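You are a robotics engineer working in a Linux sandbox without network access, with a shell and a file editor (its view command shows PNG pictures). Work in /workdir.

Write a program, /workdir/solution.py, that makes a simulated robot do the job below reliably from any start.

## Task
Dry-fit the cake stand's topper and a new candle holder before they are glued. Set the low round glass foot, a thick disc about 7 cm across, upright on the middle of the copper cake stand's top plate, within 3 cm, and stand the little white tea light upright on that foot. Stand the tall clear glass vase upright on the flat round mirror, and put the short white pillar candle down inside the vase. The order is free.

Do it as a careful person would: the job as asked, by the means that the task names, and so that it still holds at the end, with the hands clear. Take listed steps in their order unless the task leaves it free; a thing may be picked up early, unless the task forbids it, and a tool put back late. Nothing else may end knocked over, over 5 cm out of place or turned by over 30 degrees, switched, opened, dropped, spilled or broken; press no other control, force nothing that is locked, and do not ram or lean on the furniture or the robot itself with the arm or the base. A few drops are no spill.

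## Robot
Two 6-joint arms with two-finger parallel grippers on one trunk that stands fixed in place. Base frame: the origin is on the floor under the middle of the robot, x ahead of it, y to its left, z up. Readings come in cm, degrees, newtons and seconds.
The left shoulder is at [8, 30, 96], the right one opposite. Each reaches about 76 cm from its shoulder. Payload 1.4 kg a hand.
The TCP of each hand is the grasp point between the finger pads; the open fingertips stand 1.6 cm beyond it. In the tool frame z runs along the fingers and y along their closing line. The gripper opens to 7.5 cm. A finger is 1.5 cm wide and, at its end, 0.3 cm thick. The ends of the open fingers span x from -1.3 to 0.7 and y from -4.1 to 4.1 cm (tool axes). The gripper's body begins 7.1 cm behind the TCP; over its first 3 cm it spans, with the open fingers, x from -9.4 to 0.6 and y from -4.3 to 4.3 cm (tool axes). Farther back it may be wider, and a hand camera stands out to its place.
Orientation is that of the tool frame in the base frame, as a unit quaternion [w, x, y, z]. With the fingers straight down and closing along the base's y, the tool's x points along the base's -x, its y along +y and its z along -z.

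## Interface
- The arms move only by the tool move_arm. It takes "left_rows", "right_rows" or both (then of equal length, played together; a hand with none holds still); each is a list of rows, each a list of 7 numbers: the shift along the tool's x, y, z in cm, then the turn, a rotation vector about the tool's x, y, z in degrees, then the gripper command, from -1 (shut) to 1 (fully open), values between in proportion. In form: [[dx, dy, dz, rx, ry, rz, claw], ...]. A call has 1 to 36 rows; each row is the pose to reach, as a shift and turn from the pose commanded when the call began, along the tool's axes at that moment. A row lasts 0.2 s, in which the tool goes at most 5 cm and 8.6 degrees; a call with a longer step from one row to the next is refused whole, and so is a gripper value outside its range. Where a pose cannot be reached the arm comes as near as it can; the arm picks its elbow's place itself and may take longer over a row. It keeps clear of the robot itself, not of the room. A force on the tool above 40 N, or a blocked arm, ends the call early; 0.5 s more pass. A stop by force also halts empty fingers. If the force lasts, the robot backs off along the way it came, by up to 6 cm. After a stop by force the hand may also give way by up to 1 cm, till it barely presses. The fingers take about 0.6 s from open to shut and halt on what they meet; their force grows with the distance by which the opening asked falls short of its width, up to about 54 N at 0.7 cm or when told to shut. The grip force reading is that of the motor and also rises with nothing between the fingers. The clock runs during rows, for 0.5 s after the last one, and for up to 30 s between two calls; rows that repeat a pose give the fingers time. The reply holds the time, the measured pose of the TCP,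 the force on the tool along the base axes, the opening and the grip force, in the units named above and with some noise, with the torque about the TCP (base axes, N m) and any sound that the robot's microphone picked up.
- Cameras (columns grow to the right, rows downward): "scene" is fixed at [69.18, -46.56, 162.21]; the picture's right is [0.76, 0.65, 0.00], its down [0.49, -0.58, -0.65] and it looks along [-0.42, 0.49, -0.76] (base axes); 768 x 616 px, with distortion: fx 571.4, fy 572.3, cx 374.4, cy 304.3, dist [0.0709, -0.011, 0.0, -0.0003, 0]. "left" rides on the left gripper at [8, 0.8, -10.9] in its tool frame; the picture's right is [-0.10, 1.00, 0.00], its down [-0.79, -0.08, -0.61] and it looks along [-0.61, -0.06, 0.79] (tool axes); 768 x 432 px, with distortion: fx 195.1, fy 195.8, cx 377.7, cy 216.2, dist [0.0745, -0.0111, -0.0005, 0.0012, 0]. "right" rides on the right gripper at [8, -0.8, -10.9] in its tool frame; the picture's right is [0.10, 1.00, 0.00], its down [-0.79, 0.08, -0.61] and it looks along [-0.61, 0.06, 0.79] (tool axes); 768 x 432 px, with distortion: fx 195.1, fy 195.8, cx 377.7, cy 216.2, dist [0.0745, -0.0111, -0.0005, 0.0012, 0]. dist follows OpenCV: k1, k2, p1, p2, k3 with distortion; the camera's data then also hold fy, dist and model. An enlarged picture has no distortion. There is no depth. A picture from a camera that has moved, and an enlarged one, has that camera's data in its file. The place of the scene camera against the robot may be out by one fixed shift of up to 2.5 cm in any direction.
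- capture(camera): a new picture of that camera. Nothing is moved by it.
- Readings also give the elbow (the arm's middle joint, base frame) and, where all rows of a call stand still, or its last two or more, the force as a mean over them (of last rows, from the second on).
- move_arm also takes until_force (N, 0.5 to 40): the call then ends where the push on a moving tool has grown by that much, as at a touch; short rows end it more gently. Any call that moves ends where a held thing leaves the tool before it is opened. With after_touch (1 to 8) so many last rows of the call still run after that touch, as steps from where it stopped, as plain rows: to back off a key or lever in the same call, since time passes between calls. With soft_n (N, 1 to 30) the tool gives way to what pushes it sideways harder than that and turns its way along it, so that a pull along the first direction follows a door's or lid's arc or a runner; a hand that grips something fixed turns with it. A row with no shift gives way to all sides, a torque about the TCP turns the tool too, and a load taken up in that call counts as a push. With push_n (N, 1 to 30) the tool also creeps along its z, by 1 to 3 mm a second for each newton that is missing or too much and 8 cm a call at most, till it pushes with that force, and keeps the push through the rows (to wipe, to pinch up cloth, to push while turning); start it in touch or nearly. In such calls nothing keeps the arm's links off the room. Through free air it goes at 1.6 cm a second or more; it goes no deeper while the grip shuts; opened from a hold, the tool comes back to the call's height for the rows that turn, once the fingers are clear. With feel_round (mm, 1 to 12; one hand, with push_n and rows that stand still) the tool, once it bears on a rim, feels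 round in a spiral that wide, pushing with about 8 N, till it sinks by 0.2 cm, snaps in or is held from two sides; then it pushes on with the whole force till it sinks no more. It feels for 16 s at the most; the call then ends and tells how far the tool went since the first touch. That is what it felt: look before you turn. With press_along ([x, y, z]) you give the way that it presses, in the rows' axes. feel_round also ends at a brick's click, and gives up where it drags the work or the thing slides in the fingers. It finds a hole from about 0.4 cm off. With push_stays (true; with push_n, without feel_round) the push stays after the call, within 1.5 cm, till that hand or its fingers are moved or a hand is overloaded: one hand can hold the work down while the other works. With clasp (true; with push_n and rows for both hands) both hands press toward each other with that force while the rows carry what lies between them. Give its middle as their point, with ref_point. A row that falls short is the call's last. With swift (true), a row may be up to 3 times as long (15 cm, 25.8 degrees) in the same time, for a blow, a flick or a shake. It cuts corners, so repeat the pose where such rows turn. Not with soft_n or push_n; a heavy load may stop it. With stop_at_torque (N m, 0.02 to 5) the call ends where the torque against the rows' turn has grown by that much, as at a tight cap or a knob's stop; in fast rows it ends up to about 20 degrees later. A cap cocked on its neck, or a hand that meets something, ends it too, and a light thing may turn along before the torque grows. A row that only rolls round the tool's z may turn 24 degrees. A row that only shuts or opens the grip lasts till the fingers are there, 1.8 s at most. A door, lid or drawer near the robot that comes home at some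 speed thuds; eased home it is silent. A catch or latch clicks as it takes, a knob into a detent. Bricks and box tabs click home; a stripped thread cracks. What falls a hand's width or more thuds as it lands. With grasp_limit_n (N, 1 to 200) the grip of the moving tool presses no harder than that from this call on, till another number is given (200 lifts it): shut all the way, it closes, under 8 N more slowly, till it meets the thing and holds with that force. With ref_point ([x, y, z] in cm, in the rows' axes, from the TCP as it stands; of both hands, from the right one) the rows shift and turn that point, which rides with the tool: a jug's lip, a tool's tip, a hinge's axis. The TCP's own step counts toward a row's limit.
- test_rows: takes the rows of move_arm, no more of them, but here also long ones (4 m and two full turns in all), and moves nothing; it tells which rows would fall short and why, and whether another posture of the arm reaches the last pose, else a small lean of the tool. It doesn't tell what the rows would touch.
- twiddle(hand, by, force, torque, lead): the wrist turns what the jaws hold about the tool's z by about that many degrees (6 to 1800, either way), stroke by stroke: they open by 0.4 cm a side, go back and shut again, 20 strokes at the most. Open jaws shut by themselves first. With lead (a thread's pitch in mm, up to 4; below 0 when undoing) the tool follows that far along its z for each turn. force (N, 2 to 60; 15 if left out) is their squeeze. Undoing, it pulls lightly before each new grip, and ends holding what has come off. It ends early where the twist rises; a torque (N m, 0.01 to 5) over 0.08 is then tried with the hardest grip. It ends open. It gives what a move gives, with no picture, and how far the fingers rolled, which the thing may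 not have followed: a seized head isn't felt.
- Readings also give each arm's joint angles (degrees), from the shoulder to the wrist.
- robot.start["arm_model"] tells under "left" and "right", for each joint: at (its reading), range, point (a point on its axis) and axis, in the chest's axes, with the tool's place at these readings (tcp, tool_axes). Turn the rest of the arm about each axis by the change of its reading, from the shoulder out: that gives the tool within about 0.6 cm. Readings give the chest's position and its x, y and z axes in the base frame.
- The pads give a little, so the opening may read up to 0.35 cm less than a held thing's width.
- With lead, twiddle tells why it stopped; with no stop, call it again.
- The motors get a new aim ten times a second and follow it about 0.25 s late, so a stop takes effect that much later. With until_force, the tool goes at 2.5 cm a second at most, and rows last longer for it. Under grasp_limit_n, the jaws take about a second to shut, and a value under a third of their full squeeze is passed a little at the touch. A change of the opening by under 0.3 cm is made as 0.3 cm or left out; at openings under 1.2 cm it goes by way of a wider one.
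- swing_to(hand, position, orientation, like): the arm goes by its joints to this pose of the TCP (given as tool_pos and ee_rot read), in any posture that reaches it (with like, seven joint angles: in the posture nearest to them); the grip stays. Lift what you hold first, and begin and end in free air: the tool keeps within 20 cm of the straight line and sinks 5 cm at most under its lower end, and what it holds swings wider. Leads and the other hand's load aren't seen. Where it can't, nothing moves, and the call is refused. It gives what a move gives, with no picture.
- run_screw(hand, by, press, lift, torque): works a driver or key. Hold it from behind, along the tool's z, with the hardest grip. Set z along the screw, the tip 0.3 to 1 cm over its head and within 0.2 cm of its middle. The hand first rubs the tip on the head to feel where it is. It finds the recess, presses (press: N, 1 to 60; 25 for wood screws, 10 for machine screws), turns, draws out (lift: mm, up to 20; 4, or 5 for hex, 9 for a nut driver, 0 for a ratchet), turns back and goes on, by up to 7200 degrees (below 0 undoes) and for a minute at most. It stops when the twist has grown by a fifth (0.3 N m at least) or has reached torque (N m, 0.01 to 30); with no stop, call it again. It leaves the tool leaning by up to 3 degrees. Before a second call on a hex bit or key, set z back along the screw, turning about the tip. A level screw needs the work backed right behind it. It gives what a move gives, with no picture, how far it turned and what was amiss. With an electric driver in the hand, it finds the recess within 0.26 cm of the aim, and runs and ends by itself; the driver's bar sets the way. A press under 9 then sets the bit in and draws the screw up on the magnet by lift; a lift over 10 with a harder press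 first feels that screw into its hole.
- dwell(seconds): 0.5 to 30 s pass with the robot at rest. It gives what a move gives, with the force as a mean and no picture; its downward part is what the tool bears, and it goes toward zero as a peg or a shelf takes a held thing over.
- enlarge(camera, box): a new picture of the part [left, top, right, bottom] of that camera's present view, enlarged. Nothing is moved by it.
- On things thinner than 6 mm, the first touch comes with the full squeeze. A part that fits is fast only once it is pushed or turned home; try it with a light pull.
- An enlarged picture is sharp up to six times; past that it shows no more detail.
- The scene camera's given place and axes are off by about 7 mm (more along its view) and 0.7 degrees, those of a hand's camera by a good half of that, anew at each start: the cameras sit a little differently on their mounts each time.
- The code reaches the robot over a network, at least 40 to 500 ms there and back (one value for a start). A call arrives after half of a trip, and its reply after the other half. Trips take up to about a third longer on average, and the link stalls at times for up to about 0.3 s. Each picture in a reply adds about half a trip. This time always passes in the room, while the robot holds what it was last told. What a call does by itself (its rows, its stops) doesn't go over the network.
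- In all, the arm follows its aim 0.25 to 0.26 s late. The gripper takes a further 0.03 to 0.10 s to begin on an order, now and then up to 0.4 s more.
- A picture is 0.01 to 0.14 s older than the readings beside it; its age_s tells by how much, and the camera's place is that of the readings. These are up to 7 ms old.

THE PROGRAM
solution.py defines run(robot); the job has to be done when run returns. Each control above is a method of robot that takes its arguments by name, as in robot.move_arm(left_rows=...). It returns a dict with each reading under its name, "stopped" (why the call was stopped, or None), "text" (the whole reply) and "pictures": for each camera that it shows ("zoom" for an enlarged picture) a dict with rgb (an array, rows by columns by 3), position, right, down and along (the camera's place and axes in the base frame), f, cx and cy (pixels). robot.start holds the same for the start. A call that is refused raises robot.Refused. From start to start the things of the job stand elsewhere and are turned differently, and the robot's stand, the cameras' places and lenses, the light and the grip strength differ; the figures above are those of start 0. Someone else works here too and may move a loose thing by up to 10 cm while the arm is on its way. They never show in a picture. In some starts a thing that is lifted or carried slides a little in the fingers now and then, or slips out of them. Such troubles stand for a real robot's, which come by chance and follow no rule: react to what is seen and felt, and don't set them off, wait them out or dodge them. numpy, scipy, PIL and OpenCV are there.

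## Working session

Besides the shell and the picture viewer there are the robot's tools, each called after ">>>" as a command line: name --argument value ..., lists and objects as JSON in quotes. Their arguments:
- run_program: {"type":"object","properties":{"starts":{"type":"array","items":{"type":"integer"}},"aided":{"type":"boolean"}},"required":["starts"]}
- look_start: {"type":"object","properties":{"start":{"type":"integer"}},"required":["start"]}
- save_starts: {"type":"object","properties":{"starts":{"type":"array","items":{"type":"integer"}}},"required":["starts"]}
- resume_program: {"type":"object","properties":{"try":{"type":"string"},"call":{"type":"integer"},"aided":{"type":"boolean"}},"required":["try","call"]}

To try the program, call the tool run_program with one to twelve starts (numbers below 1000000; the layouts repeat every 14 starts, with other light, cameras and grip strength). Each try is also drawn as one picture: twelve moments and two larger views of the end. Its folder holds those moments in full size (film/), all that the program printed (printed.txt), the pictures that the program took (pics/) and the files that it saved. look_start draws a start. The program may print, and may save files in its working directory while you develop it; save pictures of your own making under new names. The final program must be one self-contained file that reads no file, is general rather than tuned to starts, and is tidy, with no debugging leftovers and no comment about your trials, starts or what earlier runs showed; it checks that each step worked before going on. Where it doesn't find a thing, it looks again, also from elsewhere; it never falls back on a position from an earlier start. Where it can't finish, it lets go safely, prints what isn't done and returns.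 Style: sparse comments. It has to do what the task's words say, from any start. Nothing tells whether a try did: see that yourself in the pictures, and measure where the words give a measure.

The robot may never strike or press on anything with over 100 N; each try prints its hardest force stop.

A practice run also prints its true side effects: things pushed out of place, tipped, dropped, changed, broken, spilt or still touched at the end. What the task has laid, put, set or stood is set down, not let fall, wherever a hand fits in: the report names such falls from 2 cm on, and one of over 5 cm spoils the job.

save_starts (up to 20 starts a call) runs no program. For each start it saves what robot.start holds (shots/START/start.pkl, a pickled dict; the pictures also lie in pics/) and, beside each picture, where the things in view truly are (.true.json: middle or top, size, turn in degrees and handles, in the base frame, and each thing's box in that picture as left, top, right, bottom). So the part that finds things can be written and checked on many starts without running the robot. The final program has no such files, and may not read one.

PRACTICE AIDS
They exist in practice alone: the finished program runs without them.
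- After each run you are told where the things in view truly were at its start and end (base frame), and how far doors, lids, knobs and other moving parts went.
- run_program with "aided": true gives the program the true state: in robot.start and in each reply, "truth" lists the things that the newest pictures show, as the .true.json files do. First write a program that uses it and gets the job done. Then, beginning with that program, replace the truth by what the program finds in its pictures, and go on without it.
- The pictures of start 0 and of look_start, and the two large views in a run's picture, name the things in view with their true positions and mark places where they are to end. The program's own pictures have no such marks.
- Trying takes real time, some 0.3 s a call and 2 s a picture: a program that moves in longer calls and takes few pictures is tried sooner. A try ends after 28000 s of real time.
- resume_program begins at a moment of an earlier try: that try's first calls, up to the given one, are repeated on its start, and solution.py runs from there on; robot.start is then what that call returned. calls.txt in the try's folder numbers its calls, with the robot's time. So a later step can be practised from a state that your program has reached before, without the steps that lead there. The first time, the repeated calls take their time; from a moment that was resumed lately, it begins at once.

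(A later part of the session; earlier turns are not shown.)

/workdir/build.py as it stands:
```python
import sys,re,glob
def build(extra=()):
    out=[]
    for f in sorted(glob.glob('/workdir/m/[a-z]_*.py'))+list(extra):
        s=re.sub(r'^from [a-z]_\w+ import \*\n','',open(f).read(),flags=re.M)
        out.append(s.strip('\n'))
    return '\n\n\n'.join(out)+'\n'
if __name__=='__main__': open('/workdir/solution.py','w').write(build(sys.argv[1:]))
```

```bash
cd /workdir; python3 build.py; sed -n 1,520p solution.py
```

```text
"""Sets the glass foot and the tea light on the cake stand, and the vase with the candle on the mirror."""
import contextlib
import itertools
from dataclasses import dataclass, field

import cv2
import numpy as np
from scipy import ndimage
from scipy.optimize import least_squares
from scipy.spatial.transform import Rotation

TABLE = 76.0
HANDS = ("right", "left")
X, Y, Z = np.eye(3)


class Trouble(Exception):
    """A step did not work."""


# ---------------------------------------------------------------- geometry (cm, radians, 4 x 4 poses)

def shift(by):
    by = np.asarray(by, float)
    pose = np.tile(np.eye(4), by.shape[:-1] + (1, 1))
    pose[..., :3, 3] = by
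    return pose


def turn(axis, angle=1.0):
    vector = np.asarray(angle, float)[..., None] * axis
    pose = np.tile(np.eye(4), vector.shape[:-1] + (1, 1))
    pose[..., :3, :3] = Rotation.from_rotvec(vector.reshape(-1, 3)).as_matrix().reshape(pose[..., :3, :3].shape)
    return pose


def twist(six):
    return shift(six[:3]) @ turn(six[3:])


def untwist(pose):
    return np.concatenate([pose[..., :3, 3], Rotation.from_matrix(pose[..., :3, :3]).as_rotvec()], -1)


def inv(pose):
    return np.linalg.inv(pose)


def apply(pose, points):
    origin = pose[..., None, :3, 3] if pose.ndim > 2 else pose[:3, 3]
    return points @ pose[..., :3, :3].swapaxes(-1, -2) + origin


def norm(vectors):
    return np.linalg.norm(vectors, axis=-1)


def grid(*axes):
    return np.stack(np.meshgrid(*axes, indexing="ij"), -1)


def downward(heading, pitch, roll=0.0):
    """Tool orientation: fingers down, leaning by pitch toward the heading and by roll along the closing line."""
    return turn(Z, heading) @ turn(X, roll) @ turn(Y, np.pi - np.asarray(pitch))


def given_pose(picture):
    pose = shift(picture["position"])
    pose[:3, :3] = Rotation.from_matrix(np.array([picture[axis] for axis in ("right", "down", "along")]).T).as_matrix()
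    return pose


# ---------------------------------------------------------------- the arm's kinematics and bulk

LINK_STEPS = np.array([[0, 0, 0], [2, 0, 0], [0, 0, 26.4], [-6, 0, 24.5], [0, 0, 7.41], [0, 0, 0]])
LINK_AXES = np.array([Z, Y, Y, Y, X, Z])
WRIST_TO_TCP = np.array([4.4, 0, 16.62])
LOWEST = np.radians([-100, -60, 24, -86, -80, -114])
HIGHEST = np.radians([100, 110, 160, 86, 80, 114])
OPEN = 7.5


def link_frames(base, joints):
    """The frames of the six links, then of the TCP."""
    frames = [shift(base)]
    for k, (step, axis) in enumerate(zip(LINK_STEPS, LINK_AXES)):
        frames.append(frames[-1] @ shift(step) @ turn(axis, joints[..., k]))
    return frames[1:] + [frames[-1] @ shift(WRIST_TO_TCP)]


def solve_joints(base, pose):
    """Joint angles for TCP poses, elbow up; a pose out of reach gives angles beyond the limits."""
    wrist = pose[..., :3, 3] - pose[..., :3, :3] @ WRIST_TO_TCP - base
    swing = np.arctan2(wrist[..., 1], wrist[..., 0])
    m = turn(Z, -swing) @ pose
    slope = np.arctan2(m[..., 0, 2], m[..., 2, 2]) % (2 * np.pi)
    out = norm(wrist[..., :2]) - LINK_STEPS[1, 0] - LINK_STEPS[4, 2] * np.sin(slope)
    up = wrist[..., 2] - LINK_STEPS[4, 2] * np.cos(slope)
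    upper, fore = norm(LINK_STEPS[2:4])
    bend = np.arccos(np.clip((out ** 2 + up ** 2 - upper ** 2 - fore ** 2) / (2 * upper * fore), -1, 1))
    shoulder = np.arctan2(out, up) - np.arctan2(fore * np.sin(bend), upper + fore * np.cos(bend))
    elbow = bend - np.arctan2(LINK_STEPS[3, 0], LINK_STEPS[3, 2])
    return np.stack([swing, shoulder, elbow, slope - shoulder - elbow,
                     -np.arcsin(m[..., 1, 2].clip(-1, 1)), np.arctan2(m[..., 1, 0], m[..., 1, 1])], -1)


def slack(joints):
    """How far the joints stay from their nearest limit."""
    return np.minimum(joints - LOWEST, HIGHEST - joints).min(-1)


# Spheres (x, y, z, radius) in the frames of link_frames.
BULK = {
    1: np.vstack([np.linspace([0, 0, 9, 4.2], [0, 0, 22, 4.2], 4), [[0, y, 26.4, 5.2] for y in (-1.8, 1.8)]]),
    2: np.vstack([np.linspace([-5.5, 0, 4, 3.8], [-6, 0, 24.5, 3.8], 7), [-2, 0, 2, 4.5]]),
    3: np.array([[0, 0, 3.5, 3.8], [-3.5, 0, 7.4, 3.4], [-7, 0, 7.4, 3.4]]),
    6: np.vstack([[[x, y, -8.2, 1.9] for x in (-0.9, -4.4, -7.9) for y in (-2.8, 0, 2.8)],
                  [[-4.4, 0, -11.8, 3.3], [-8.2, 0, -10.3, 1.9], [-4.4, 0, -16, 3.5], [8.9, 0, -12.1, 2.4]],
                  np.linspace([0, 0, -12.3, 1.2], [6, 0, -12.3, 1.2], 4)]),
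}
FINGER = np.vstack([[[0.1, 0.15, 1.2, 0.5], [0, 0.3, 0.1, 0.7], [-1.2, 0.3, 0, 0.6], [-0.1, 0.4, -1.4, 0.85],
                     [-2.2, 0.4, -1.4, 0.85]],
                    np.linspace([-0.2, 0.7, -3.1, 1], [-4.2, 0.7, -3.1, 1], 3),
                    np.linspace([-0.4, 1, -4.8, 1.2], [-6.2, 1, -4.8, 1.2], 3),
                    np.linspace([0, 1.8, -6.5, 0.9], [-8.7, 1.8, -6.5, 0.9], 6)])


def finger_spheres(opening):
    finger = FINGER + [0, opening / 2, 0, 0]
    return np.vstack([finger, finger * [1, -1, 1, 1]])


def placed(frame, spheres):
    centres = apply(frame, spheres[:, :3])
    return np.concatenate([centres, np.broadcast_to(spheres[:, 3:], centres.shape[:-1] + (1,))], -1)


# ---------------------------------------------------------------- the things and the room

@dataclass(eq=False)
class Thing:
    """A round thing; its frame lies in the middle of its underside."""
    name: str
    bulk: list                      # cylinders: radius, bottom, top
    outline: list                   # convex pieces: how much greyer than the table, and (radius, height) pairs
    least: float                    # the likeness from which it counts as seen
    seat: float = 0.0               # height of the surface that another thing stands on
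    play: float = 0.0               # how far from its middle that thing may stand
    mouth: float = 0.0              # how low the TCP can go over it
    rough: float = 0.0              # how far its true outline strays from the round one
    pose: np.ndarray = None
    missing: bool = True
    mishaps: list = field(default_factory=list)     # the arm and grip of each move that failed

    @property
    def radius(self):
        return max(part[0] for part in self.bulk)

    @property
    def height(self):
        return self.bulk[-1][2]

    @property
    def tall(self):
        return self.height > 5

    @property
    def place(self):
        return self.pose[:3, 3]

    @property
    def top(self):
        return self.place + self.seat * Z

    def stands_on(self, other):
        if self.missing or other.missing:
            return False
        off = self.place - other.top
        return norm(off[:2]) < other.play and abs(off[2]) < 1

    def box(self, margin):
        side = self.radius + margin
        return apply(self.pose, grid([-side, side], [-side, side], [-1, self.height + 1]).reshape(-1, 3))

    def spheres(self):
        """Small spheres that line the thing from within."""
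        rings = []
        for radius, bottom, top in self.bulk:
            size = min(0.8, (top - bottom) / 2)
            for z in np.linspace(bottom + size, top - size, int((top - bottom) / 4) + 1):
                rings.append(np.c_[circle(radius - size, z, 8), np.full(8, size)])
        return np.vstack(rings)


def circle(radius, z, count):
    angles = np.arange(count) * 2 * np.pi / count
    return np.stack([radius * np.cos(angles), radius * np.sin(angles), np.full(count, z)], -1)


def cylinder_gap(spheres, x, y, radius, bottom, top):
    side = np.hypot(spheres[..., 0] - x, spheres[..., 1] - y) - radius
    end = np.maximum(bottom - spheres[..., 2], spheres[..., 2] - top)
    return np.hypot(side.clip(0), end.clip(0)) + np.maximum(side, end).clip(None, 0) - spheres[..., 3]


class Room:
    """The things of the job, and the tall ones that stand in its way."""

    def __init__(self):
        self.stand = Thing("cake stand", [(4.4, 0, 21), (10.2, 9.5, 11.4), (8.1, 21, 22.9)],
                           [(-0.3, [(7.85, 22.7)]), (-0.3, [(9.95, 10.9)])], 0.13, seat=21.6, play=2.7, rough=0.3)
        self.mirror = Thing("mirror", [(6.35, 0, 0.3)], [(1, [(6.35, 0.3)])], 0.33, seat=0.3, play=2)
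        self.vase = Thing("vase", [(4.1, 0, 18)], [(1, [(4.05, 0.1), (4.05, 18)]), (0, [(4, 0.1)]), (0, [(3.95, 18)])],
                          0.17, seat=0.9, play=1.8, mouth=18.9)
        self.candle = Thing("pillar candle", [(2.9, 0, 9.4)],
                            [(1, [(2.8, 0.1), (2.8, 9.1)]), (1, [(2.82, 9.1)]), (0.5, [(2.05, 8.45)])], 0.21)
        self.foot = Thing("glass foot", [(3.6, 0, 1.7), (2.2, 1.7, 2.45)],
                          [(1, [(3.6, 0.25), (2.95, 1.8), (2.1, 2.5)]), (0, [(3.62, 0.06)])], 0.21, seat=2.45, play=1.5)
        self.light = Thing("tea light", [(1.9, 0, 1.7), (0.5, 1.7, 3.6)],
                           [(0.5, [(1.85, 0.15), (1.85, 1.7)]), (1, [(1.85, 1.7)]), (0.5, [(1.62, 1.7)])], 0.27)
        holders = [Thing("candle holder", [(4.4, 0, top)],
                         [(-1, [(3.95, top)]), (0.5, [(4.25, top - 10.7), (4.25, top)])], 0.15) for top in (19.6, 23.6)]
        spool = Thing("ribbon spool", [(4.8, 0, 5.9)],
                      [(-0.5, [(4.7, 5.8)]), (-0.5, [(1.25, 5.8)]), (0.5, [(4.75, 0.1)])], 0.18)
        self.needed = [self.stand, self.mirror, self.vase, self.candle, self.foot, self.light]
        self.things = [*holders, spool, *self.needed]
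        self.goals = {self.vase: self.mirror, self.candle: self.vase, self.foot: self.stand, self.light: self.foot}
        self.stacks = [(self.stand, self.foot, self.light), (self.mirror, self.vase, self.candle)]

    def stack_of(self, thing):
        return next((stack for stack in self.stacks if thing in stack), (thing,))

    def beneath(self, thing):
        """What a thing may touch where it stands."""
        return [self.mirror, *([self.stand] if thing.place[2] > TABLE + 20 else [])]

    def undone(self):
        return [thing for thing, support in self.goals.items() if not thing.stands_on(support)]

    def floor(self, spheres):
        """The height of what may lie under spheres: the glue gun left of the stand, beads and the like elsewhere."""
        return TABLE + np.where(spheres[..., 1] + spheres[..., 3] > self.stand.place[1] + 10, 3.0, 0.6)

    def gaps(self, spheres, ignore=(), floor=TABLE):
        """How far spheres stay from the trunk, from the things and above a given height."""
        x, z, size = spheres[..., 0], spheres[..., 2], spheres[..., 3]
        gap = np.minimum(np.maximum(x - 14, z - 89.5) - size, cylinder_gap(spheres, 0, 0, 6, 0, 200))
        gap = np.minimum(gap, z - floor - size)
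        for thing in self.things:
            if thing.pose is not None and thing not in ignore:
                px, py, pz = thing.place
                for radius, bottom, top in thing.bulk:
                    gap = np.minimum(gap, cylinder_gap(spheres, px, py, radius, pz + bottom, pz + top))
        return gap


# ---------------------------------------------------------------- pictures

MAP_SIZE = (320, 240)


class View:
    """A picture with the pose of its camera, and with what hides parts of it."""

    def __init__(self, picture, pose, cover=(), filled=1):
        self.rgb, self.pose, self.cover, self.filled = picture["rgb"], pose, cover, filled
        self.focal = np.array([picture["f"], picture.get("fy", picture["f"])])
        self.centre = np.array([picture["cx"], picture["cy"]])
        self.dist = np.array(picture.get("dist", np.zeros(5)))
        self.size = np.array(self.rgb.shape[1::-1])
        self.layers = {}

    @property
    def eye(self):
        return self.pose[:3, 3]

    def seen_from(self, other):
        """The same picture with the pose and the cover of another view."""
        self.pose, self.cover, self.layers = other.pose, other.cover, {}
        return self

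    def project(self, points):
        local = (points - self.eye) @ self.pose[:3, :3]
        flat = local[..., :2] / local[..., 2:].clip(1e-3)
        if self.dist.any():
            k1, k2, p1, p2, _ = self.dist
            r2 = (flat ** 2).sum(-1, keepdims=True).clip(0, 5)
            flat = flat * (1 + r2 * (k1 + k2 * r2) + 2 * (flat @ [[p2], [p1]]).clip(-0.1, 0.1)) + r2 * [p2, p1]
        return flat * self.focal + self.centre

    def rays(self, points):
        local = (points - self.eye) @ self.pose[:3, :3]
        return local / norm(local)[..., None]

    def sample(self, image, pixels, outside=0.0):
        flat = pixels.reshape(-1, 2).clip(-9, 30000).astype(np.float32)
        rows = np.pad(flat, ((0, -len(flat) % 1000), (0, 0))).reshape(-1, 1000, 2)
        values = cv2.remap(image, rows, None, cv2.INTER_LINEAR, borderValue=[outside] * 4)
        return values.reshape(-1, *image.shape[2:])[:len(flat)].reshape(pixels.shape[:-1] + image.shape[2:])

    def clear(self):
        """A small map of the picture: 1 where it shows the room, 0 where something covers it."""
        if "clear" not in self.layers:
            pixels = (grid(*(np.linspace(0, 1, n) for n in MAP_SIZE[::-1]))[..., ::-1] * (self.size - 1)).reshape(-1, 1, 2)
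            matrix = np.c_[np.r_[np.diag(self.focal), [[0, 0]]], [*self.centre, 1]]
            rays = np.c_[cv2.undistortPoints(pixels, matrix, self.dist)[:, 0], np.ones(len(pixels))]
            rays = rays / norm(rays)[:, None] @ self.pose[:3, :3].T
            free = np.ones(len(rays), np.float32)
            for *centre, radius in self.cover:
                span = norm(centre - self.eye)
                if span > 1.5 * radius:
                    free[rays @ (centre - self.eye) > np.sqrt(span ** 2 - radius ** 2)] = 0
            self.layers["clear"] = free.reshape(MAP_SIZE[::-1]) * self.filled
        return self.layers["clear"]

    def clearness(self, pixels):
        return self.sample(self.clear(), pixels * (np.array(MAP_SIZE) - 1) / (self.size - 1))

    def shows(self, points):
        return self.clearness(self.project(points)) > 0.9

    def light(self):
        return np.log(self.rgb.astype(np.float32) + 10)

    def edges(self, blur, pixels):
        """At each pixel: the doubled angle of an edge times its saturated strength, then the way it gets greyer."""
        blur = 2 ** (np.round(2 * np.log2(np.clip(blur, 1, 40))) / 2)
        size = tuple(self.size // max(1, int(blur / 2.5)))
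        scale = size / self.size
        if blur not in self.layers:
            wide, fine = blur * scale[0], max(1.0, 0.4 * blur * scale[0])
            pair = self.light() @ np.float32([[0.3, -1], [0.4, 0], [0.3, 1]])
            pair = cv2.GaussianBlur(cv2.resize(pair, size, interpolation=cv2.INTER_AREA), (0, 0), fine)
            gx, gy = (cv2.Sobel(pair, -1, *order, scale=fine / 8) for order in ((1, 0), (0, 1)))
            power = gx ** 2 + gy ** 2 + np.float32([0.008, 0.005]) ** 2
            lines = np.dstack([gx[..., 0] ** 2 - gy[..., 0] ** 2, 2 * gx[..., 0] * gy[..., 0]]) / power[..., :1]
            greyer = np.dstack([gx[..., 1], gy[..., 1]]) / np.sqrt(power[..., 1:])
            field = np.dstack([lines, greyer]) * cv2.resize(self.clear(), size)[..., None]
            field = cv2.GaussianBlur(field, (0, 0), 0.6 * wide) - cv2.blur(field, (int(4 * wide) * 2 + 1,) * 2)
            self.layers[blur] = (100 * field + 128.5).clip(0, 255).astype(np.uint8)
        return (self.sample(self.layers[blur], (pixels + 0.5) * scale - 0.5, 128) - np.float32(128)) / 100

    def support(self, points, steps, outer, leeway):
        """How well the picture bears out short strokes in space, 1 at best, and what share of them it shows.

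        A stroke marked as outer has a thing to its left (in the picture) that is greyer than the table.
        """
        pixels = self.project(points)
        stroke = self.project(points + 0.1 * steps) - pixels
        length = norm(stroke) + 1e-9
        tx, ty = stroke[..., 0] / length, stroke[..., 1] / length
        field = self.edges(leeway * self.focal[0] / np.median(norm(points - self.eye)), pixels)
        fit = field[..., 0] * (ty ** 2 - tx ** 2) - 2 * field[..., 1] * tx * ty
        fit = fit + outer * (field[..., 2] * ty - field[..., 3] * tx)
        length /= length.sum(-1, keepdims=True)
        return (fit * length).sum(-1), (self.clearness(pixels) * length).sum(-1)


def climb(score, spread, leeways, count=300):
    """The parameters near zero with the best score(parameters, leeway), by ever closer random tries."""
    random, best = np.random.default_rng(0), np.zeros(len(spread))
    for leeway in leeways:
        for closer in (1, 0.5, 0.25):
            tries = best + random.normal(0, closer * leeway / leeways[0], (count, len(spread))) * spread
            tries[0] = best
            scores = score(tries, leeway) - 0.003 * ((tries / spread) ** 2).sum(1)
            best = tries[scores.argmax()]
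    return best


def enlarged(robot, camera, view, points, zoom=6):
    """One sharp picture of the part of a view that holds the points, stitched from enlargements of at least that zoom."""
    pixels = view.project(points)
    low, high = pixels.min(0).clip(0, view.size), pixels.max(0).clip(0, view.size)
    if (high - low).min() < 8:
        return view
    counts = np.ceil((high - low) * zoom / view.size).astype(int)
    step = (high - low) / counts
    half = 0.53 * view.size * max(1 / 6, (step / view.size).max())
    tiles = []
    for index in np.ndindex(*counts):
        middle = np.clip(low + (np.array(index) + 0.5) * step, half.clip(0, view.size / 2),
                         (view.size - half).clip(view.size / 2))
        box = np.r_[(middle - half).clip(0), (middle + half).clip(0, view.size)]
        tiles.append(robot.enlarge(camera=camera, box=box.round().astype(int).tolist())["pictures"]["zoom"])
    focal = tiles[0]["f"]
    spans = np.array([(np.array([[0, 0], tile["rgb"].shape[1::-1]]) - [tile["cx"], tile["cy"]]) * focal / tile["f"]
                      for tile in tiles])
    corner = spans[:, 0].min(0)
    size = tuple(np.round(spans[:, 1].max(0) - corner).astype(int))
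    total, weight = np.zeros(size[::-1] + (3,), np.float32), np.zeros(size[::-1], np.float32)
    for tile, span in zip(tiles, spans):
        warp = np.c_[np.eye(2) * focal / tile["f"], span[0] - corner]
        inside = ndimage.distance_transform_cdt(np.pad(np.ones(tile["rgb"].shape[:2]), 1))[1:-1, 1:-1]
        inside = cv2.warpAffine(inside.astype(np.float32), warp, size)
        total += cv2.warpAffine(tile["rgb"], warp, size, borderMode=cv2.BORDER_REPLICATE) * inside[..., None]
        weight += inside
    picture = {"rgb": (total / (weight[..., None] + 1e-6)).round().astype(np.uint8),
               "f": focal, "cx": -corner[0], "cy": -corner[1]}
    return View(picture, view.pose, view.cover, cv2.erode(cv2.resize(weight, MAP_SIZE), None) > 0)


# ---------------------------------------------------------------- moving an arm

FRICTION = np.radians([0.18, 0.48, 0.28, 0.18, 0.12, 0.18])
LIMIT_RESERVE = np.radians([20, 6, 8, 1.5, 7, 3.5])
TURN_WEIGHTS = np.array([1, 1, 1, 10, 10, 10])
ROOMY = 3.5                         # the gap that a route tries to keep


def resample(path, shares, along=None):
    along = np.linspace(0, 1, len(path)) if along is None else along
    return np.stack([np.interp(shares, along, column) for column in path.T], -1)


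def straight(start, goal, count):
    way = untwist(inv(start) @ goal) * np.linspace(0, 1, count)[:, None]
    return start @ shift(way[:, :3]) @ turn(way[:, 3:])


class Arm:
    """Joint angles here are the true ones: those read, plus an offset that the hand camera measures."""

    def __init__(self, robot, hand, room):
        self.robot, self.hand, self.room = robot, hand, room
        self.side = 1 if hand == "left" else -1
        self.base = np.add(robot.start["chest position"], [*robot.start["arm_model"][hand]["point"][0][:2], 0])
        self.reply = robot.start
        self.aim = self.read_pose()
        self.given_mount = inv(self.aim) @ given_pose(robot.start["pictures"][hand])
        self.mount = self.given_mount
        self.offset = self.usual_offset = np.zeros(6)
        self.sure = False
        self.lag, self.sense = np.zeros(6), np.zeros(6)
        self.opening = OPEN
        self.grip = self.load = self.hold = None
        self.firm = 0.0             # the least reading of the fingers with which the load is carried on
        self.random = np.random.default_rng(0)

    def read(self, name):
        return self.reply[f"{self.hand}_{name}"]

    def read_pose(self):
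        pose = shift(self.read("tool_pos"))
        pose[:3, :3] = Rotation.from_quat(np.roll(self.read("ee_rot"), -1)).as_matrix()
        return pose

    def tool(self, joints):
        return link_frames(self.base, joints)[-1]

    def solve(self, pose):
        return solve_joints(self.base, pose)

    def slack(self, joints):
        return slack(joints - self.offset)

    def reach(self, poses):
        """Joint angles for the poses; where one is out of reach, the fingers lean as little as will do."""
        joints = self.solve(poses[:, None] @ turn(Y, np.radians(sorted(range(-10, 11), key=abs))))
        return joints[np.arange(len(poses)), self.slack(joints).clip(None, -0.7 * LIMIT_RESERVE.min()).argmax(1)]

    @property
    def joints(self):
        return self.solve(self.read_pose()) + self.offset

    @property
    def pose(self):
        return self.tool(self.joints)

    @property
    def adrift(self):
        """Whether the hand's camera has lost the table while a tall load shows where the hand is."""
        return not self.sure and self.load and self.load.tall

    def bulk(self, joints, opening=None):
        """The spheres of the arm without its fingers, and those of the fingers."""
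        frames = link_frames(self.base, joints)
        fingers = finger_spheres(self.read("grip_width") if opening is None else opening)
        return np.concatenate([placed(frames[k], part) for k, part in BULK.items()], -2), placed(frames[-1], fingers)

    def gaps(self, joints):
        """The room around each sphere of the arm and its load; the table is far enough from a load that hovers."""
        gaps = [self.room.gaps(np.concatenate(self.bulk(joints), -2), [self.load])]
        if self.load:
            carried = placed(self.tool(joints) @ self.hold, self.load.spheres())
            gaps.append(self.room.gaps(carried, [self.load, self.room.mirror], TABLE + self.grip.hover - ROOMY))
        return np.concatenate(gaps, -1)

    def carries_low(self):
        return (self.pose @ self.hold)[2, 3] < TABLE + self.grip.hover + 3.5

    def send(self, aims, **options):
        steps = untwist(inv(self.aim) @ aims)
        rows = np.c_[steps[:, :3], np.degrees(steps[:, 3:]), np.full(len(steps), 2 * self.opening / OPEN - 1)]
        self.reply = self.robot.move_arm(**{f"{self.hand}_rows": rows.tolist()}, **options)
        self.aim, pose, text = aims[-1], self.read_pose(), self.reply["text"]
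        short = untwist(inv(pose) @ self.aim)
        if self.reply["stopped"] or "out of reach" in text and norm(short * TURN_WEIGHTS) > 4:
            self.aim = pose
            raise Trouble(f"the {self.hand} arm was stopped")
        if "out of reach" in text:
            self.aim = pose @ shift(short[:3] * ("short by 0.0 cm" in text))

    def set_fingers(self, opening, force=200):
        self.opening = opening
        self.send(np.array([self.aim] * 2), grasp_limit_n=force)

    def follow(self, path):
        """Runs along a joint path, the slower the nearer to things, leading each joint by its friction."""
        path = resample(path, np.linspace(0, 1, 200))
        pace = np.clip(self.gaps(path[1:]).min(-1) / 1.5, 1, 2.2 if self.load else 3.5)
        aims = [self.solve(self.aim)]
        for before, after in zip(path, path[1:]):
            self.sense = np.clip(self.sense + (after - before) / np.radians(0.2), -1, 1)
            aims.append(after - self.offset + self.lag + self.sense * FRICTION)
        aims = np.clip(aims, LOWEST - LIMIT_RESERVE, HIGHEST + LIMIT_RESERVE)
        poses = self.tool(aims)
        steps = untwist(inv(poses[:-1]) @ poses[1:])
        along = np.cumsum([0, *np.maximum(norm(steps[:, :3]) / pace, norm(steps[:, 3:]) / np.radians(6)) + 1e-9])
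        speeds = np.array([1.0] if along[-1] < 0.5 else [0.25, 0.6, *np.ones(int(along[-1])), 0.6, 0.3, 0.1])
```

```bash
cd /workdir; sed -n 520,960p solution.py
```

```text
        speeds = np.array([1.0] if along[-1] < 0.5 else [0.25, 0.6, *np.ones(int(along[-1])), 0.6, 0.3, 0.1])
        poses = self.tool(resample(aims, np.cumsum(speeds) / speeds.sum() * along[-1], along))
        way = np.cumsum(norm(np.diff(poses[:, :2, 3], axis=0, prepend=self.aim[None, :2, 3])))
        legs = np.arange(len(poses)) // 36 + way // (self.grip.leg if self.load else np.inf)
        for leg in np.unique(legs):
            self.send(poses[legs == leg])
            if self.load and self.read("grip_width") < self.firm and self.carries_low():
                raise Trouble(f"the {self.load.name} sits too loosely to be carried")

    def glide(self, goal, press=0.0):
        """Moves the tool in a straight line, aiming all the way that far below it."""
        path = self.reach(shift(-press * Z) @ straight(self.pose, goal, 12))
        if self.slack(path[-1]) < -LIMIT_RESERVE.min():
            raise Trouble(f"the {self.hand} arm cannot reach that far")
        self.follow(path)

    def settle(self, goal, within=0.25, tries=3):
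        """Works off what the tool trails behind a goal in free air."""
        for _ in range(tries):
            now, pose = self.joints, self.pose
            error = untwist(inv(pose) @ goal) * TURN_WEIGHTS
            if norm(error) < within:
                break
            if norm(error) > 6:
                raise Trouble(f"the {self.hand} arm has not arrived")
            effect = untwist(inv(pose) @ self.tool(now + 1e-3 * np.eye(6))) * TURN_WEIGHTS * 1e3
            step = np.linalg.solve(effect @ effect.T + 12 * np.eye(6), effect @ error)
            self.lag = self.solve(self.aim) - (now - self.offset) - self.sense * FRICTION
            self.follow(np.array([now, now + 0.9 * step]))

    def sink(self, depth):
        """Lowers the hand by steps till something bears it, by that depth at the most."""
        start, self.lag = self.pose, np.zeros(6)
        for step in np.linspace(0, depth, int(depth) + 2)[1:]:
            self.glide(shift(-step * Z) @ start)
            if self.pose[2, 3] > start[2, 3] - step + 0.9:
                break

    def weigh(self, paths):
        """The cost of joint paths, and how far they stay from the room and from the first joint's axis."""
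        tools = self.tool(paths)
        wrists = apply(tools, -WRIST_TO_TCP[None])[..., 0, :] - self.base
        gaps = np.minimum(self.gaps(paths).min(-1), norm(wrists[..., :2]) - 10)
        steps = norm(np.diff(tools[..., :3, 3], axis=1)) + 10 * norm(np.diff(paths, axis=1))
        strain = 3 * (ROOMY - gaps).clip(0) ** 2
        if self.load:
            strain += 10 * (1 - (tools @ self.hold)[..., 2, 2])
        return (steps * (1 + strain[:, 1:] + strain[:, :-1])).sum(1), gaps

    def route(self, goal):
        """A short and free joint path, found by bending the straight one at random."""
        knots = mean = np.linspace(self.joints, goal, 5)
        blend = resample(np.eye(5), np.linspace(0, 1, 33))
        bends = np.array([[0, 0.7, 1, 0.7, 0], [0, 1, 0.4, 0, 0], [0, 0, 0.4, 1, 0]]).T
        for spread in (0, *np.geomspace(0.3, 0.02, 16 if self.load else 5)):
            noise = self.random.normal(0, spread, (90 if spread else 0, 3, 6)) * [0.5, 1, 1, 1, 0.5, 0.5]
            tries = np.concatenate([[knots, mean], knots + bends @ noise])
            tries[:, 1:-1] = tries[:, 1:-1].clip(LOWEST + self.offset + 0.03, HIGHEST + self.offset - 0.03)
            costs, gaps = self.weigh(blend @ tries)
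            best = costs.argsort()[:8]
            knots, mean, gaps = tries[best[0]], tries[best].mean(0), gaps[best[0]]
            if not spread and gaps.min() > min(3, gaps[0] - 0.05, gaps[-1] - 0.05):
                break
        gaps = self.weigh(resample(knots, np.linspace(0, 1, 161))[None])[1][0]
        if gaps.min() < min(1.3, gaps[0] - 0.4, gaps[-1] - 0.4):
            raise Trouble(f"there is no free way for the {self.hand} arm")
        return knots

    def travel(self, goal):
        if not self.load:
            self.lag, self.offset = np.zeros(6), self.usual_offset
        joints = self.solve(goal)
        if self.slack(joints) < -0.1:
            raise Trouble(f"the {self.hand} arm cannot reach that far")
        if norm(joints - self.joints) > 0.04:
            self.follow(self.route(joints))

    def withdraw(self):
        """Lifts the hand out of a close spot, as far as that gains room and the arm reaches."""
        path = self.reach(shift(np.linspace(0, 14, 29)[:, None] * Z) @ self.pose)
        gaps = self.gaps(path)
        free = (gaps > gaps[0].clip(None, 0.5) - 0.1).all(1) & (self.slack(path) > -LIMIT_RESERVE.min())
        last = np.where(np.logical_and.accumulate(free), gaps.min(1).clip(None, 3), -np.inf).argmax()
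        if last:
            self.follow(path[:last + 1])

    def rise(self):
        """Lifts the hand over everything: aside as little as needed, then straight up."""
        now, ways = self.pose, []
        heading = np.arctan2(*(now[:2, 3] - self.base[:2])[::-1])
        for step, pitch in itertools.product(grid(np.arange(-6, 1, 1.5), np.arange(-6, 9.1, 1.5), [0]).reshape(-1, 3),
                                             np.radians([15, 22, 30])):
            aside = shift(step) @ now
            top = shift([*aside[:2, 3], 107]) @ downward(heading, pitch)
            path = self.solve(np.concatenate([straight(now, aside, 4), straight(aside, top, 10)]))
            if self.slack(path[4:]).min() > 0:
                gaps = self.gaps(path)
                strain = 3 * ((2.5 - gaps[4:]).clip(0) ** 2).max(1).sum()
                strain += 30 * (gaps[0].clip(None, 1.5) - gaps[1:4]).clip(0).max()
                ways.append((norm(step) + 5 * pitch + strain, path))
        if not ways:
            raise Trouble(f"the {self.hand} hand cannot be lifted")
        path = min(ways, key=lambda way: way[0])[1]
        self.follow(path[:4])
        self.follow(path[4:])

    def outlook(self, swing, reach=34, height=107, pitch=20, spin=0):
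        """A pose above everything; swing counts in degrees toward the other arm."""
        heading = -self.side * np.radians(swing)
        place = [self.base[0] + reach * np.cos(heading), self.base[1] + reach * np.sin(heading), height]
        return shift(place) @ downward(heading, np.radians(pitch)) @ turn(Z, np.radians(spin))

    def park(self):
        self.travel(self.outlook(-50, reach=26))


# ---------------------------------------------------------------- choosing how to move a thing

HEADINGS = turn(Z, np.radians(np.arange(0, 360, 10)))
PATIENCE = 10                       # mishaps after which a thing is left alone


@dataclass
class Grip:
    """How the fingers meet a thing: a point of the tool is brought to a point of the thing."""
    on_tool: tuple
    on_thing: list                  # the choices
    best_pitch: float
    opening: float
    rise: float                     # how far above the grasp the hand comes and goes
    width: tuple = None             # least and most that the fingers read while they hold it
    secure: float = 0.0             # below this reading it has slid to the very tips,
    give: float = np.inf            # and so it has when the reading falls by this much
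    force: float = 200
    hover: float = 2.8              # the room under the load
    leg: float = np.inf             # how far it is carried between two checks of the grip
    press: float = 0.0              # how far the fingertips are aimed beyond what they rest on

    def choices(self):
        """Tool poses in the thing's frame, and what each costs."""
        for point, pitch in itertools.product(self.on_thing, range(-10, 61, 5)):
            yield (shift(point) @ downward(0, np.radians(pitch)) @ shift(np.negative(self.on_tool)),
                   ((pitch - self.best_pitch) / 15) ** 2)


# The vase hovers lower than the fingers reach into it, and goes by legs too short to pull it over.
GRIPS = {
    "vase": Grip((-1.2, 0, -1.2), [(0, 3.95, 17.7), (0, -3.95, 17.7)], 20, 3.4, 5.5, (0.15, 1.2),
                 give=0.045, hover=2.2, leg=4),
    "pillar candle": Grip((-0.2, 0, 1.3), [(0, 0, 7.9)], 25, OPEN, 4.2, (4.9, 6.1)),
    "glass foot": Grip((0.3, 0, 1.6), [(0, 0, 0.1)], 15, OPEN, 4.5, (6.2, 7.3), secure=6.93, press=0.8),
    "tea light": Grip((0, 0, 1.3), [(0, 0, 0.9)], 15, 5.8, 4.5, (3.1, 4.1), force=20),
}
# Shut fingertips move a thing along x: from behind it, or with their pads pressed on its top.
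PUSHES = {
    "glass foot": [Grip((0, 0, 1.6), [(-3, 0, 1.9)], 10, 0, 1.8, press=0.5),
                   Grip((0.3, 0, 1.6), [(0.6, 0, 2.45)], 10, 0, 1.8, press=2.2)],
    "tea light": [Grip((0, 0, 1.6), [(-2.9, 0, 1)], 10, 0, 2.4)],
}
PUSH_LEANS = grid(np.arange(-30, 61, 15), np.arange(-60, 61, 20)).reshape(-1, 2)
FINGER_SIDES = np.array([[0, 0, -1], [-0.7, 0, -0.7]])


@dataclass
class Move:
    cost: float
    thing: Thing
    arm: Arm = None
    grip: Grip = None
    grasp: np.ndarray = None        # the tool in the thing's frame
    push: np.ndarray = None         # the way, if the thing is only to be pushed along the table


def stance_costs(arm, tools, rise, opening, touched, held=None):
    """What it costs to stand at each tool pose and to rise from it; infinite where the arm can't."""
    joints = arm.solve(shift(np.linspace(0, rise, 3)[:, None] * Z)[:, None] @ tools)
    reserve = np.degrees(arm.slack(joints).min(0))
    able = reserve > 1
    costs = np.full(len(tools), np.inf)
    if able.any():
        joints = joints[:, able]
        body, fingers = arm.bulk(joints, opening)
        gap = np.minimum(arm.room.gaps(body, [held], arm.room.floor(body)).min((0, 2)),
                         arm.room.gaps(fingers, touched, floor=0).min((0, 2)) + 0.5)
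        stretch = (40 - np.degrees(joints[..., 2].min(0))).clip(0)
        costs[able] = (np.where(gap > 0.7, (4 - gap).clip(0) ** 2, np.inf) + ((8 - reserve[able]).clip(0) / 5) ** 2
                       + (stretch / 12) ** 2 + joints[0, :, 4] ** 2 + 0.5 * joints[0, :, 5] ** 2)
    return costs


def release_poses(support, grip, grasps):
    """Tool poses that let go of a thing on the support, and how far above them the thing clears its top."""
    seated = shift(support.top) @ grasps
    short = np.clip(support.place[2] + support.mouth - seated[..., 2, 3].min(), 0, None)
    return shift(short * Z) @ seated, support.height + grip.hover - support.seat - short


def best_release(arm, thing, support, grasp):
    """The cost of setting the thing on the support with this grasp, and the grasp turned to its best heading."""
    grip, touched = GRIPS[thing.name], [thing, support, arm.room.goals.get(support)]
    costs = stance_costs(arm, *release_poses(support, grip, HEADINGS @ grasp), grip.opening, touched, thing)
    return costs.min(), HEADINGS[costs.argmin()] @ grasp


def best_move(arms, thing):
    grip, best = GRIPS[thing.name], Move(np.inf, thing)
    for arm, (grasp, cost) in itertools.product(arms, sorted(grip.choices(), key=lambda choice: choice[1])):
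        cost += min(len(thing.mishaps), 4) * arm.random.uniform(0, 1.5)
        if cost < best.cost:
            costs = cost + stance_costs(arm, thing.pose @ HEADINGS @ grasp, grip.rise, grip.opening,
                                        [thing, *arm.room.beneath(thing)])
            if costs.min() < best.cost:
                costs += best_release(arm, thing, arm.room.goals[thing], grasp)[0]
            if costs.min() < best.cost:
                best = Move(costs.min(), thing, arm, grip, HEADINGS[costs.argmin()] @ grasp)
    return best


def push_grasps(thing, grip, heading):
    """Tool poses in the thing's frame that push it toward a heading, and what each costs."""
    tips = (HEADINGS[:, None] @ downward(0, *np.radians(PUSH_LEANS.T)) @ shift(np.negative(grip.on_tool))).reshape(-1, 4, 4)
    leans = np.tile(PUSH_LEANS, (len(HEADINGS), 1))
    if grip.on_thing[0][2] == thing.seat:
        awkward = np.where((leans[:, 0] <= 30) & (leans[:, 1] == 0), 2, np.inf)
    else:
        sides = tips[:, :3, :3] @ FINGER_SIDES.T
        overhang = np.degrees(np.arctan2(heading[:3, 0] @ sides, Z @ sides)).max(1).clip(0)
        awkward = np.where(overhang < 62, (overhang / 18) ** 2, np.inf)
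    return (shift(apply(heading, np.array(grip.on_thing[0]))) @ tips,
            awkward + norm((leans - [grip.best_pitch, 0]) / 30) ** 2)


def best_push(arms, thing):
    """How to push a hemmed-in thing to where it can be gripped."""
    room, start, best = arms[0].room, thing.pose, Move(np.inf, thing)
    for length, heading in itertools.product((3.5, 6, 9, 12), HEADINGS[::2]):
        way = length * heading[:3, 0]
        steps = shift(np.linspace(0, way, 4)) @ start
        gaps = room.gaps(placed(steps, thing.spheres()), [thing], floor=0).min(1)
        thing.pose = steps[-1]
        onward = length / 2 + best_move(arms, thing).cost if gaps.min() >= min(gaps[0], 1) else np.inf
        thing.pose = start
        for arm, grip in itertools.product(arms, PUSHES[thing.name] if onward < best.cost else []):
            grasps, costs = push_grasps(thing, grip, heading)
            costs += onward + thing.mishaps.count((arm, grip)) * arm.random.uniform(6, 12)
            for step in steps:
                left = costs < best.cost
                if left.any():
                    costs[left] += stance_costs(arm, step @ grasps[left], grip.rise, 0, [thing, *room.beneath(thing)]) / 2
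            if costs.min() < best.cost:
                best = Move(costs.min(), thing, arm, grip, grasps[costs.argmin()], way)
    return best


def next_move(arms, room):
    """The first move of the order that leaves the hands the most room; things are pushed only where no order will do."""
    known = {}

    def cheapest(pushing):
        undone = tuple(room.undone())
        if (undone, pushing) not in known:
            options = []
            for thing in undone:
                support, pose = room.goals[thing], thing.pose
                if not (thing.missing or support.missing or support in undone) and len(thing.mishaps) < PATIENCE:
                    move = best_move(arms, thing)
                    if pushing and not move.arm and thing.name in PUSHES:
                        move = best_push(arms, thing)
                    thing.pose = shift(support.top)
                    options.append((min(move.cost, 1000) + 0.99 * cheapest(pushing)[0], move))
                    thing.pose = pose
            known[undone, pushing] = min(options, key=lambda option: (not option[1].arm, option[0]), default=(0, None))
        return known[undone, pushing]

    return cheapest(pushing=cheapest(pushing=False)[0] > 500)[1]


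# ---------------------------------------------------------------- where the cameras truly are, by the table's grain

CELL = 0.125
TABLE_CELLS = grid(np.arange(15, 95, CELL), np.arange(-50, 50, CELL), [TABLE])[:, :, 0]
PATCH = 18


def grain(view):
    """The fine pattern of the table top as from above, and where the view shows it sharply enough."""
    span = norm(TABLE_CELLS - view.eye)
    seen = view.shows(TABLE_CELLS) & (span ** 2 / (view.eye[2] - TABLE) < 0.5 * view.focal[0])
    light = view.sample(view.light() @ np.float32([0.15, 0.4, 0.45]), view.project(TABLE_CELLS))
    mask = seen.astype(np.float32)
    fine, coarse = (cv2.GaussianBlur(light * mask, (0, 0), s) / (cv2.GaussianBlur(mask, (0, 0), s) + 1e-6)
                    for s in (1.3, 5))
    return np.tanh((fine - coarse) * mask / 0.03), seen


def peak_offset(before, top, after):
    return 0.5 * (after - before) / (2 * top - before - after + 1e-9)


def match_grain(chart, view, reach):
    """Pairs of table points: where the view puts a patch of grain, and where the chart has it."""
    pattern, seen = grain(view)
    whole = ndimage.minimum_filter(seen, 2 * PATCH + 1, mode="constant")
    padded, pairs = np.pad(chart, reach), []
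    for i, j in np.argwhere(whole[::PATCH, ::PATCH]) * PATCH:
        patch = pattern[i - PATCH:i + PATCH + 1, j - PATCH:j + PATCH + 1]
        fit = cv2.matchTemplate(padded[i - PATCH:i + PATCH + 2 * reach + 1, j - PATCH:j + PATCH + 2 * reach + 1],
                                patch, cv2.TM_CCOEFF_NORMED)
        a, b = np.unravel_index(fit.argmax(), fit.shape)
        if fit[a, b] > 0.45 and 0 < min(a, b) and max(a, b) < 2 * reach:
            moved = [a + peak_offset(*fit[a - 1:a + 2, b]) - reach, b + peak_offset(*fit[a, b - 1:b + 2]) - reach, 0]
            pairs.append([TABLE_CELLS[i, j], TABLE_CELLS[i, j] + CELL * np.array(moved)])
    pairs = np.array(pairs).reshape(-1, 2, 3)
    if len(pairs) < 8:
        return pairs[:0]
    _, agree = cv2.findHomography(pairs[:, 0, :2], pairs[:, 1, :2], cv2.RANSAC, 0.3, maxIters=5000)
    return pairs[agree.ravel() > 0]


def on_table(pose, rays):
    along = rays @ pose[:3, :3].T
    return pose[:3, 3] + along * (TABLE - pose[2, 3]) / along[:, 2:]


class Shot:
    """A picture from a hand camera, tied to the chart of the table."""
    WANDER = np.radians([0.25, 0.25, 0.3, 0.5, 0.5, 0.5])
    OFFSET = np.radians([1, 1, 1.5, 3, 3, 3])

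    def __init__(self, arm):
        self.arm, self.offset = arm, arm.offset
        self.picture = arm.robot.capture(camera=arm.hand)["pictures"][arm.hand]
        self.read = arm.solve(given_pose(self.picture) @ inv(arm.given_mount))
        self.own_parts = placed(inv(arm.pose), np.vstack(arm.bulk(arm.joints)))
        self.rays = self.points = np.zeros((0, 3))

    def camera(self, offset):
        return self.arm.tool(self.read + offset) @ self.arm.mount

    def view(self):
        return View(self.picture, self.camera(self.offset), placed(self.arm.tool(self.read + self.offset), self.own_parts))

    def misses(self, offset, points):
        local = apply(inv(self.camera(offset)), points)
        miss = (local / norm(local)[:, None] - self.rays) / 0.003
        return (miss / (1 + (miss ** 2).sum(1, keepdims=True) / 4) ** 0.3).ravel()

    def tie(self, chart, reaches, spread):
        """Finds the joint offsets that lay the picture on the chart; tells whether that worked."""
        first = self.offset
        for reach in reaches:
            view = self.view()
            pairs = match_grain(chart, view, reach)
            self.rays, self.points = view.rays(pairs[:, 0]), pairs[:, 1]
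            self.offset = least_squares(lambda offset: np.r_[self.misses(offset, self.points),
                                                             (offset - self.arm.usual_offset) / spread],
                                        self.offset, x_scale=0.01).x
        if len(self.points) < 25:
            self.offset = first
        return len(self.points) >= 25


def adjust(given, charted, shots):
    """Fits the scene camera's pose and all the shots' offsets together; the chart was drawn from the pose charted."""
    scene_rays = [apply(inv(charted), shot.points) for shot in shots]
    groups = [[k for k, shot in enumerate(shots) if shot.arm is arm] for arm in dict.fromkeys(shot.arm for shot in shots)]

    def misses(x):
        pose, offsets = given @ twist(x[:6]), x[6:].reshape(-1, 6)
        parts = [x[:3] / 1.5, x[3:6] / np.radians(0.6)]
        parts += [shot.misses(offset, on_table(pose, rays)) for shot, offset, rays in zip(shots, offsets, scene_rays)]
        for group in groups:
            usual = offsets[group].mean(0)
            parts += [usual / Shot.OFFSET, ((offsets[group] - usual) / Shot.WANDER).ravel()]
        return np.concatenate(parts)

    first = np.concatenate([untwist(inv(given) @ charted)] + [shot.offset for shot in shots])
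    x = least_squares(misses, first, x_scale="jac", max_nfev=25).x
    for shot, offset in zip(shots, x[6:].reshape(-1, 6)):
        shot.offset = offset
    for group in groups:
        arm = shots[group[0]].arm
        arm.offset = arm.usual_offset = np.mean([shots[k].offset for k in group], 0)
    return given @ twist(x[:6])


FINGER_EDGE = np.array([[0.7, 1.1, -2.4], [0.7, 0.7, -1.0], [0.7, 0.2, 1.55], [0.7, 0, 1.6], [-0.3, 0, 1.6],
                        [-3.1, 0, -1.3]])


def measure_mount(arm, views):
    """Moves the hand camera's mount until the open fingers lie where the views, all from the given mount, show them."""
    line = resample(FINGER_EDGE, np.linspace(0, 1, 41)) + [0, OPEN / 2, 0]
    lines = np.array([line, line * [1, -1, 1]])
    points, steps = (lines[:, 1:] + lines[:, :-1]).reshape(-1, 3) / 2, np.diff(lines, axis=1).reshape(-1, 3)

    def score(moves, leeway):
        return np.mean([view.support(points - moves[:, None], steps, 0, leeway)[0] for view in views], 0)

    move = climb(score, np.full(3, 0.4), (0.16, 0.08, 0.04), 600)
    if score(move[None], 0.08)[0] > 0.3:
        arm.mount = shift(move) @ arm.given_mount


# ---------------------------------------------------------------- finding things by their outlines

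def strokes(outline, poses, eye, count):
    """Short strokes along a thing's outline as seen from the eye, for each of its poses."""
    local = apply(inv(poses), eye[None])[:, 0]
    away, above = norm(local[:, :2])[:, None] + 1e-6, local[:, 2:]
    frames = poses @ turn(Z, np.arctan2(local[:, 1], local[:, 0]))
    points, steps, tints = [], [], []
    for tint, profile in outline:
        r, z = np.array(profile, float).T
        grazing = np.arccos(np.clip((r[:-1] + np.diff(r) / np.diff(z) * (above - z[:-1])) / away, -1, 1))
        angles = np.c_[np.pi * (above < z[0]), grazing.repeat(2, 1), np.pi * (above > z[-1])]
        blend = resample(np.eye(2 * len(r)), np.linspace(0, 1, count * max(2, 2 * len(r) - 1) + 1)).T
        r, z, angles = r.repeat(2) @ blend, z.repeat(2) @ blend, angles @ blend
        half = np.stack([r * np.cos(angles), r * np.sin(angles), z + 0 * angles], -1)
        line = apply(frames, np.concatenate([half, half[:, -2::-1] * [1, -1, 1]], 1))
        points.append(line[:, :-1])
        steps.append(np.diff(line, axis=1))
        tints.append(np.full(line.shape[1] - 1, tint))
    return np.concatenate(points, 1), np.concatenate(steps, 1), np.concatenate(tints)


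def likeness(thing, poses, views, leeway):
    """How well the views bear out the thing at each pose. Glare can blind a view, so the better ones count more."""
    count, leeway = int(np.clip(2.5 / leeway, 4, 16)), max(leeway, thing.rough)
    fit, shown = np.stack([view.support(*strokes(thing.outline, poses, view.eye, count), leeway) for view in views], 1)
    weights = np.linspace(1, 0.4, len(views))[np.argsort(-fit, 0).argsort(0)]
    return (weights * fit).sum(0) / ((weights * shown).sum(0) + 0.3 * np.sqrt(weights.sum(0)))


def sightings(thing, views, places):
    """The best fits of the upright thing on a grid of places, as (likeness, place)."""
    step = norm(places[0, 1] - places[0, 0])
    coarse = np.concatenate([likeness(thing, shift(part), views, 0.6 * step)
                             for part in np.array_split(places.reshape(-1, 3), places.size // 4000 + 1)])
    coarse = coarse.reshape(places.shape[:2])
    peaks = coarse == ndimage.maximum_filter(coarse, 3)
```

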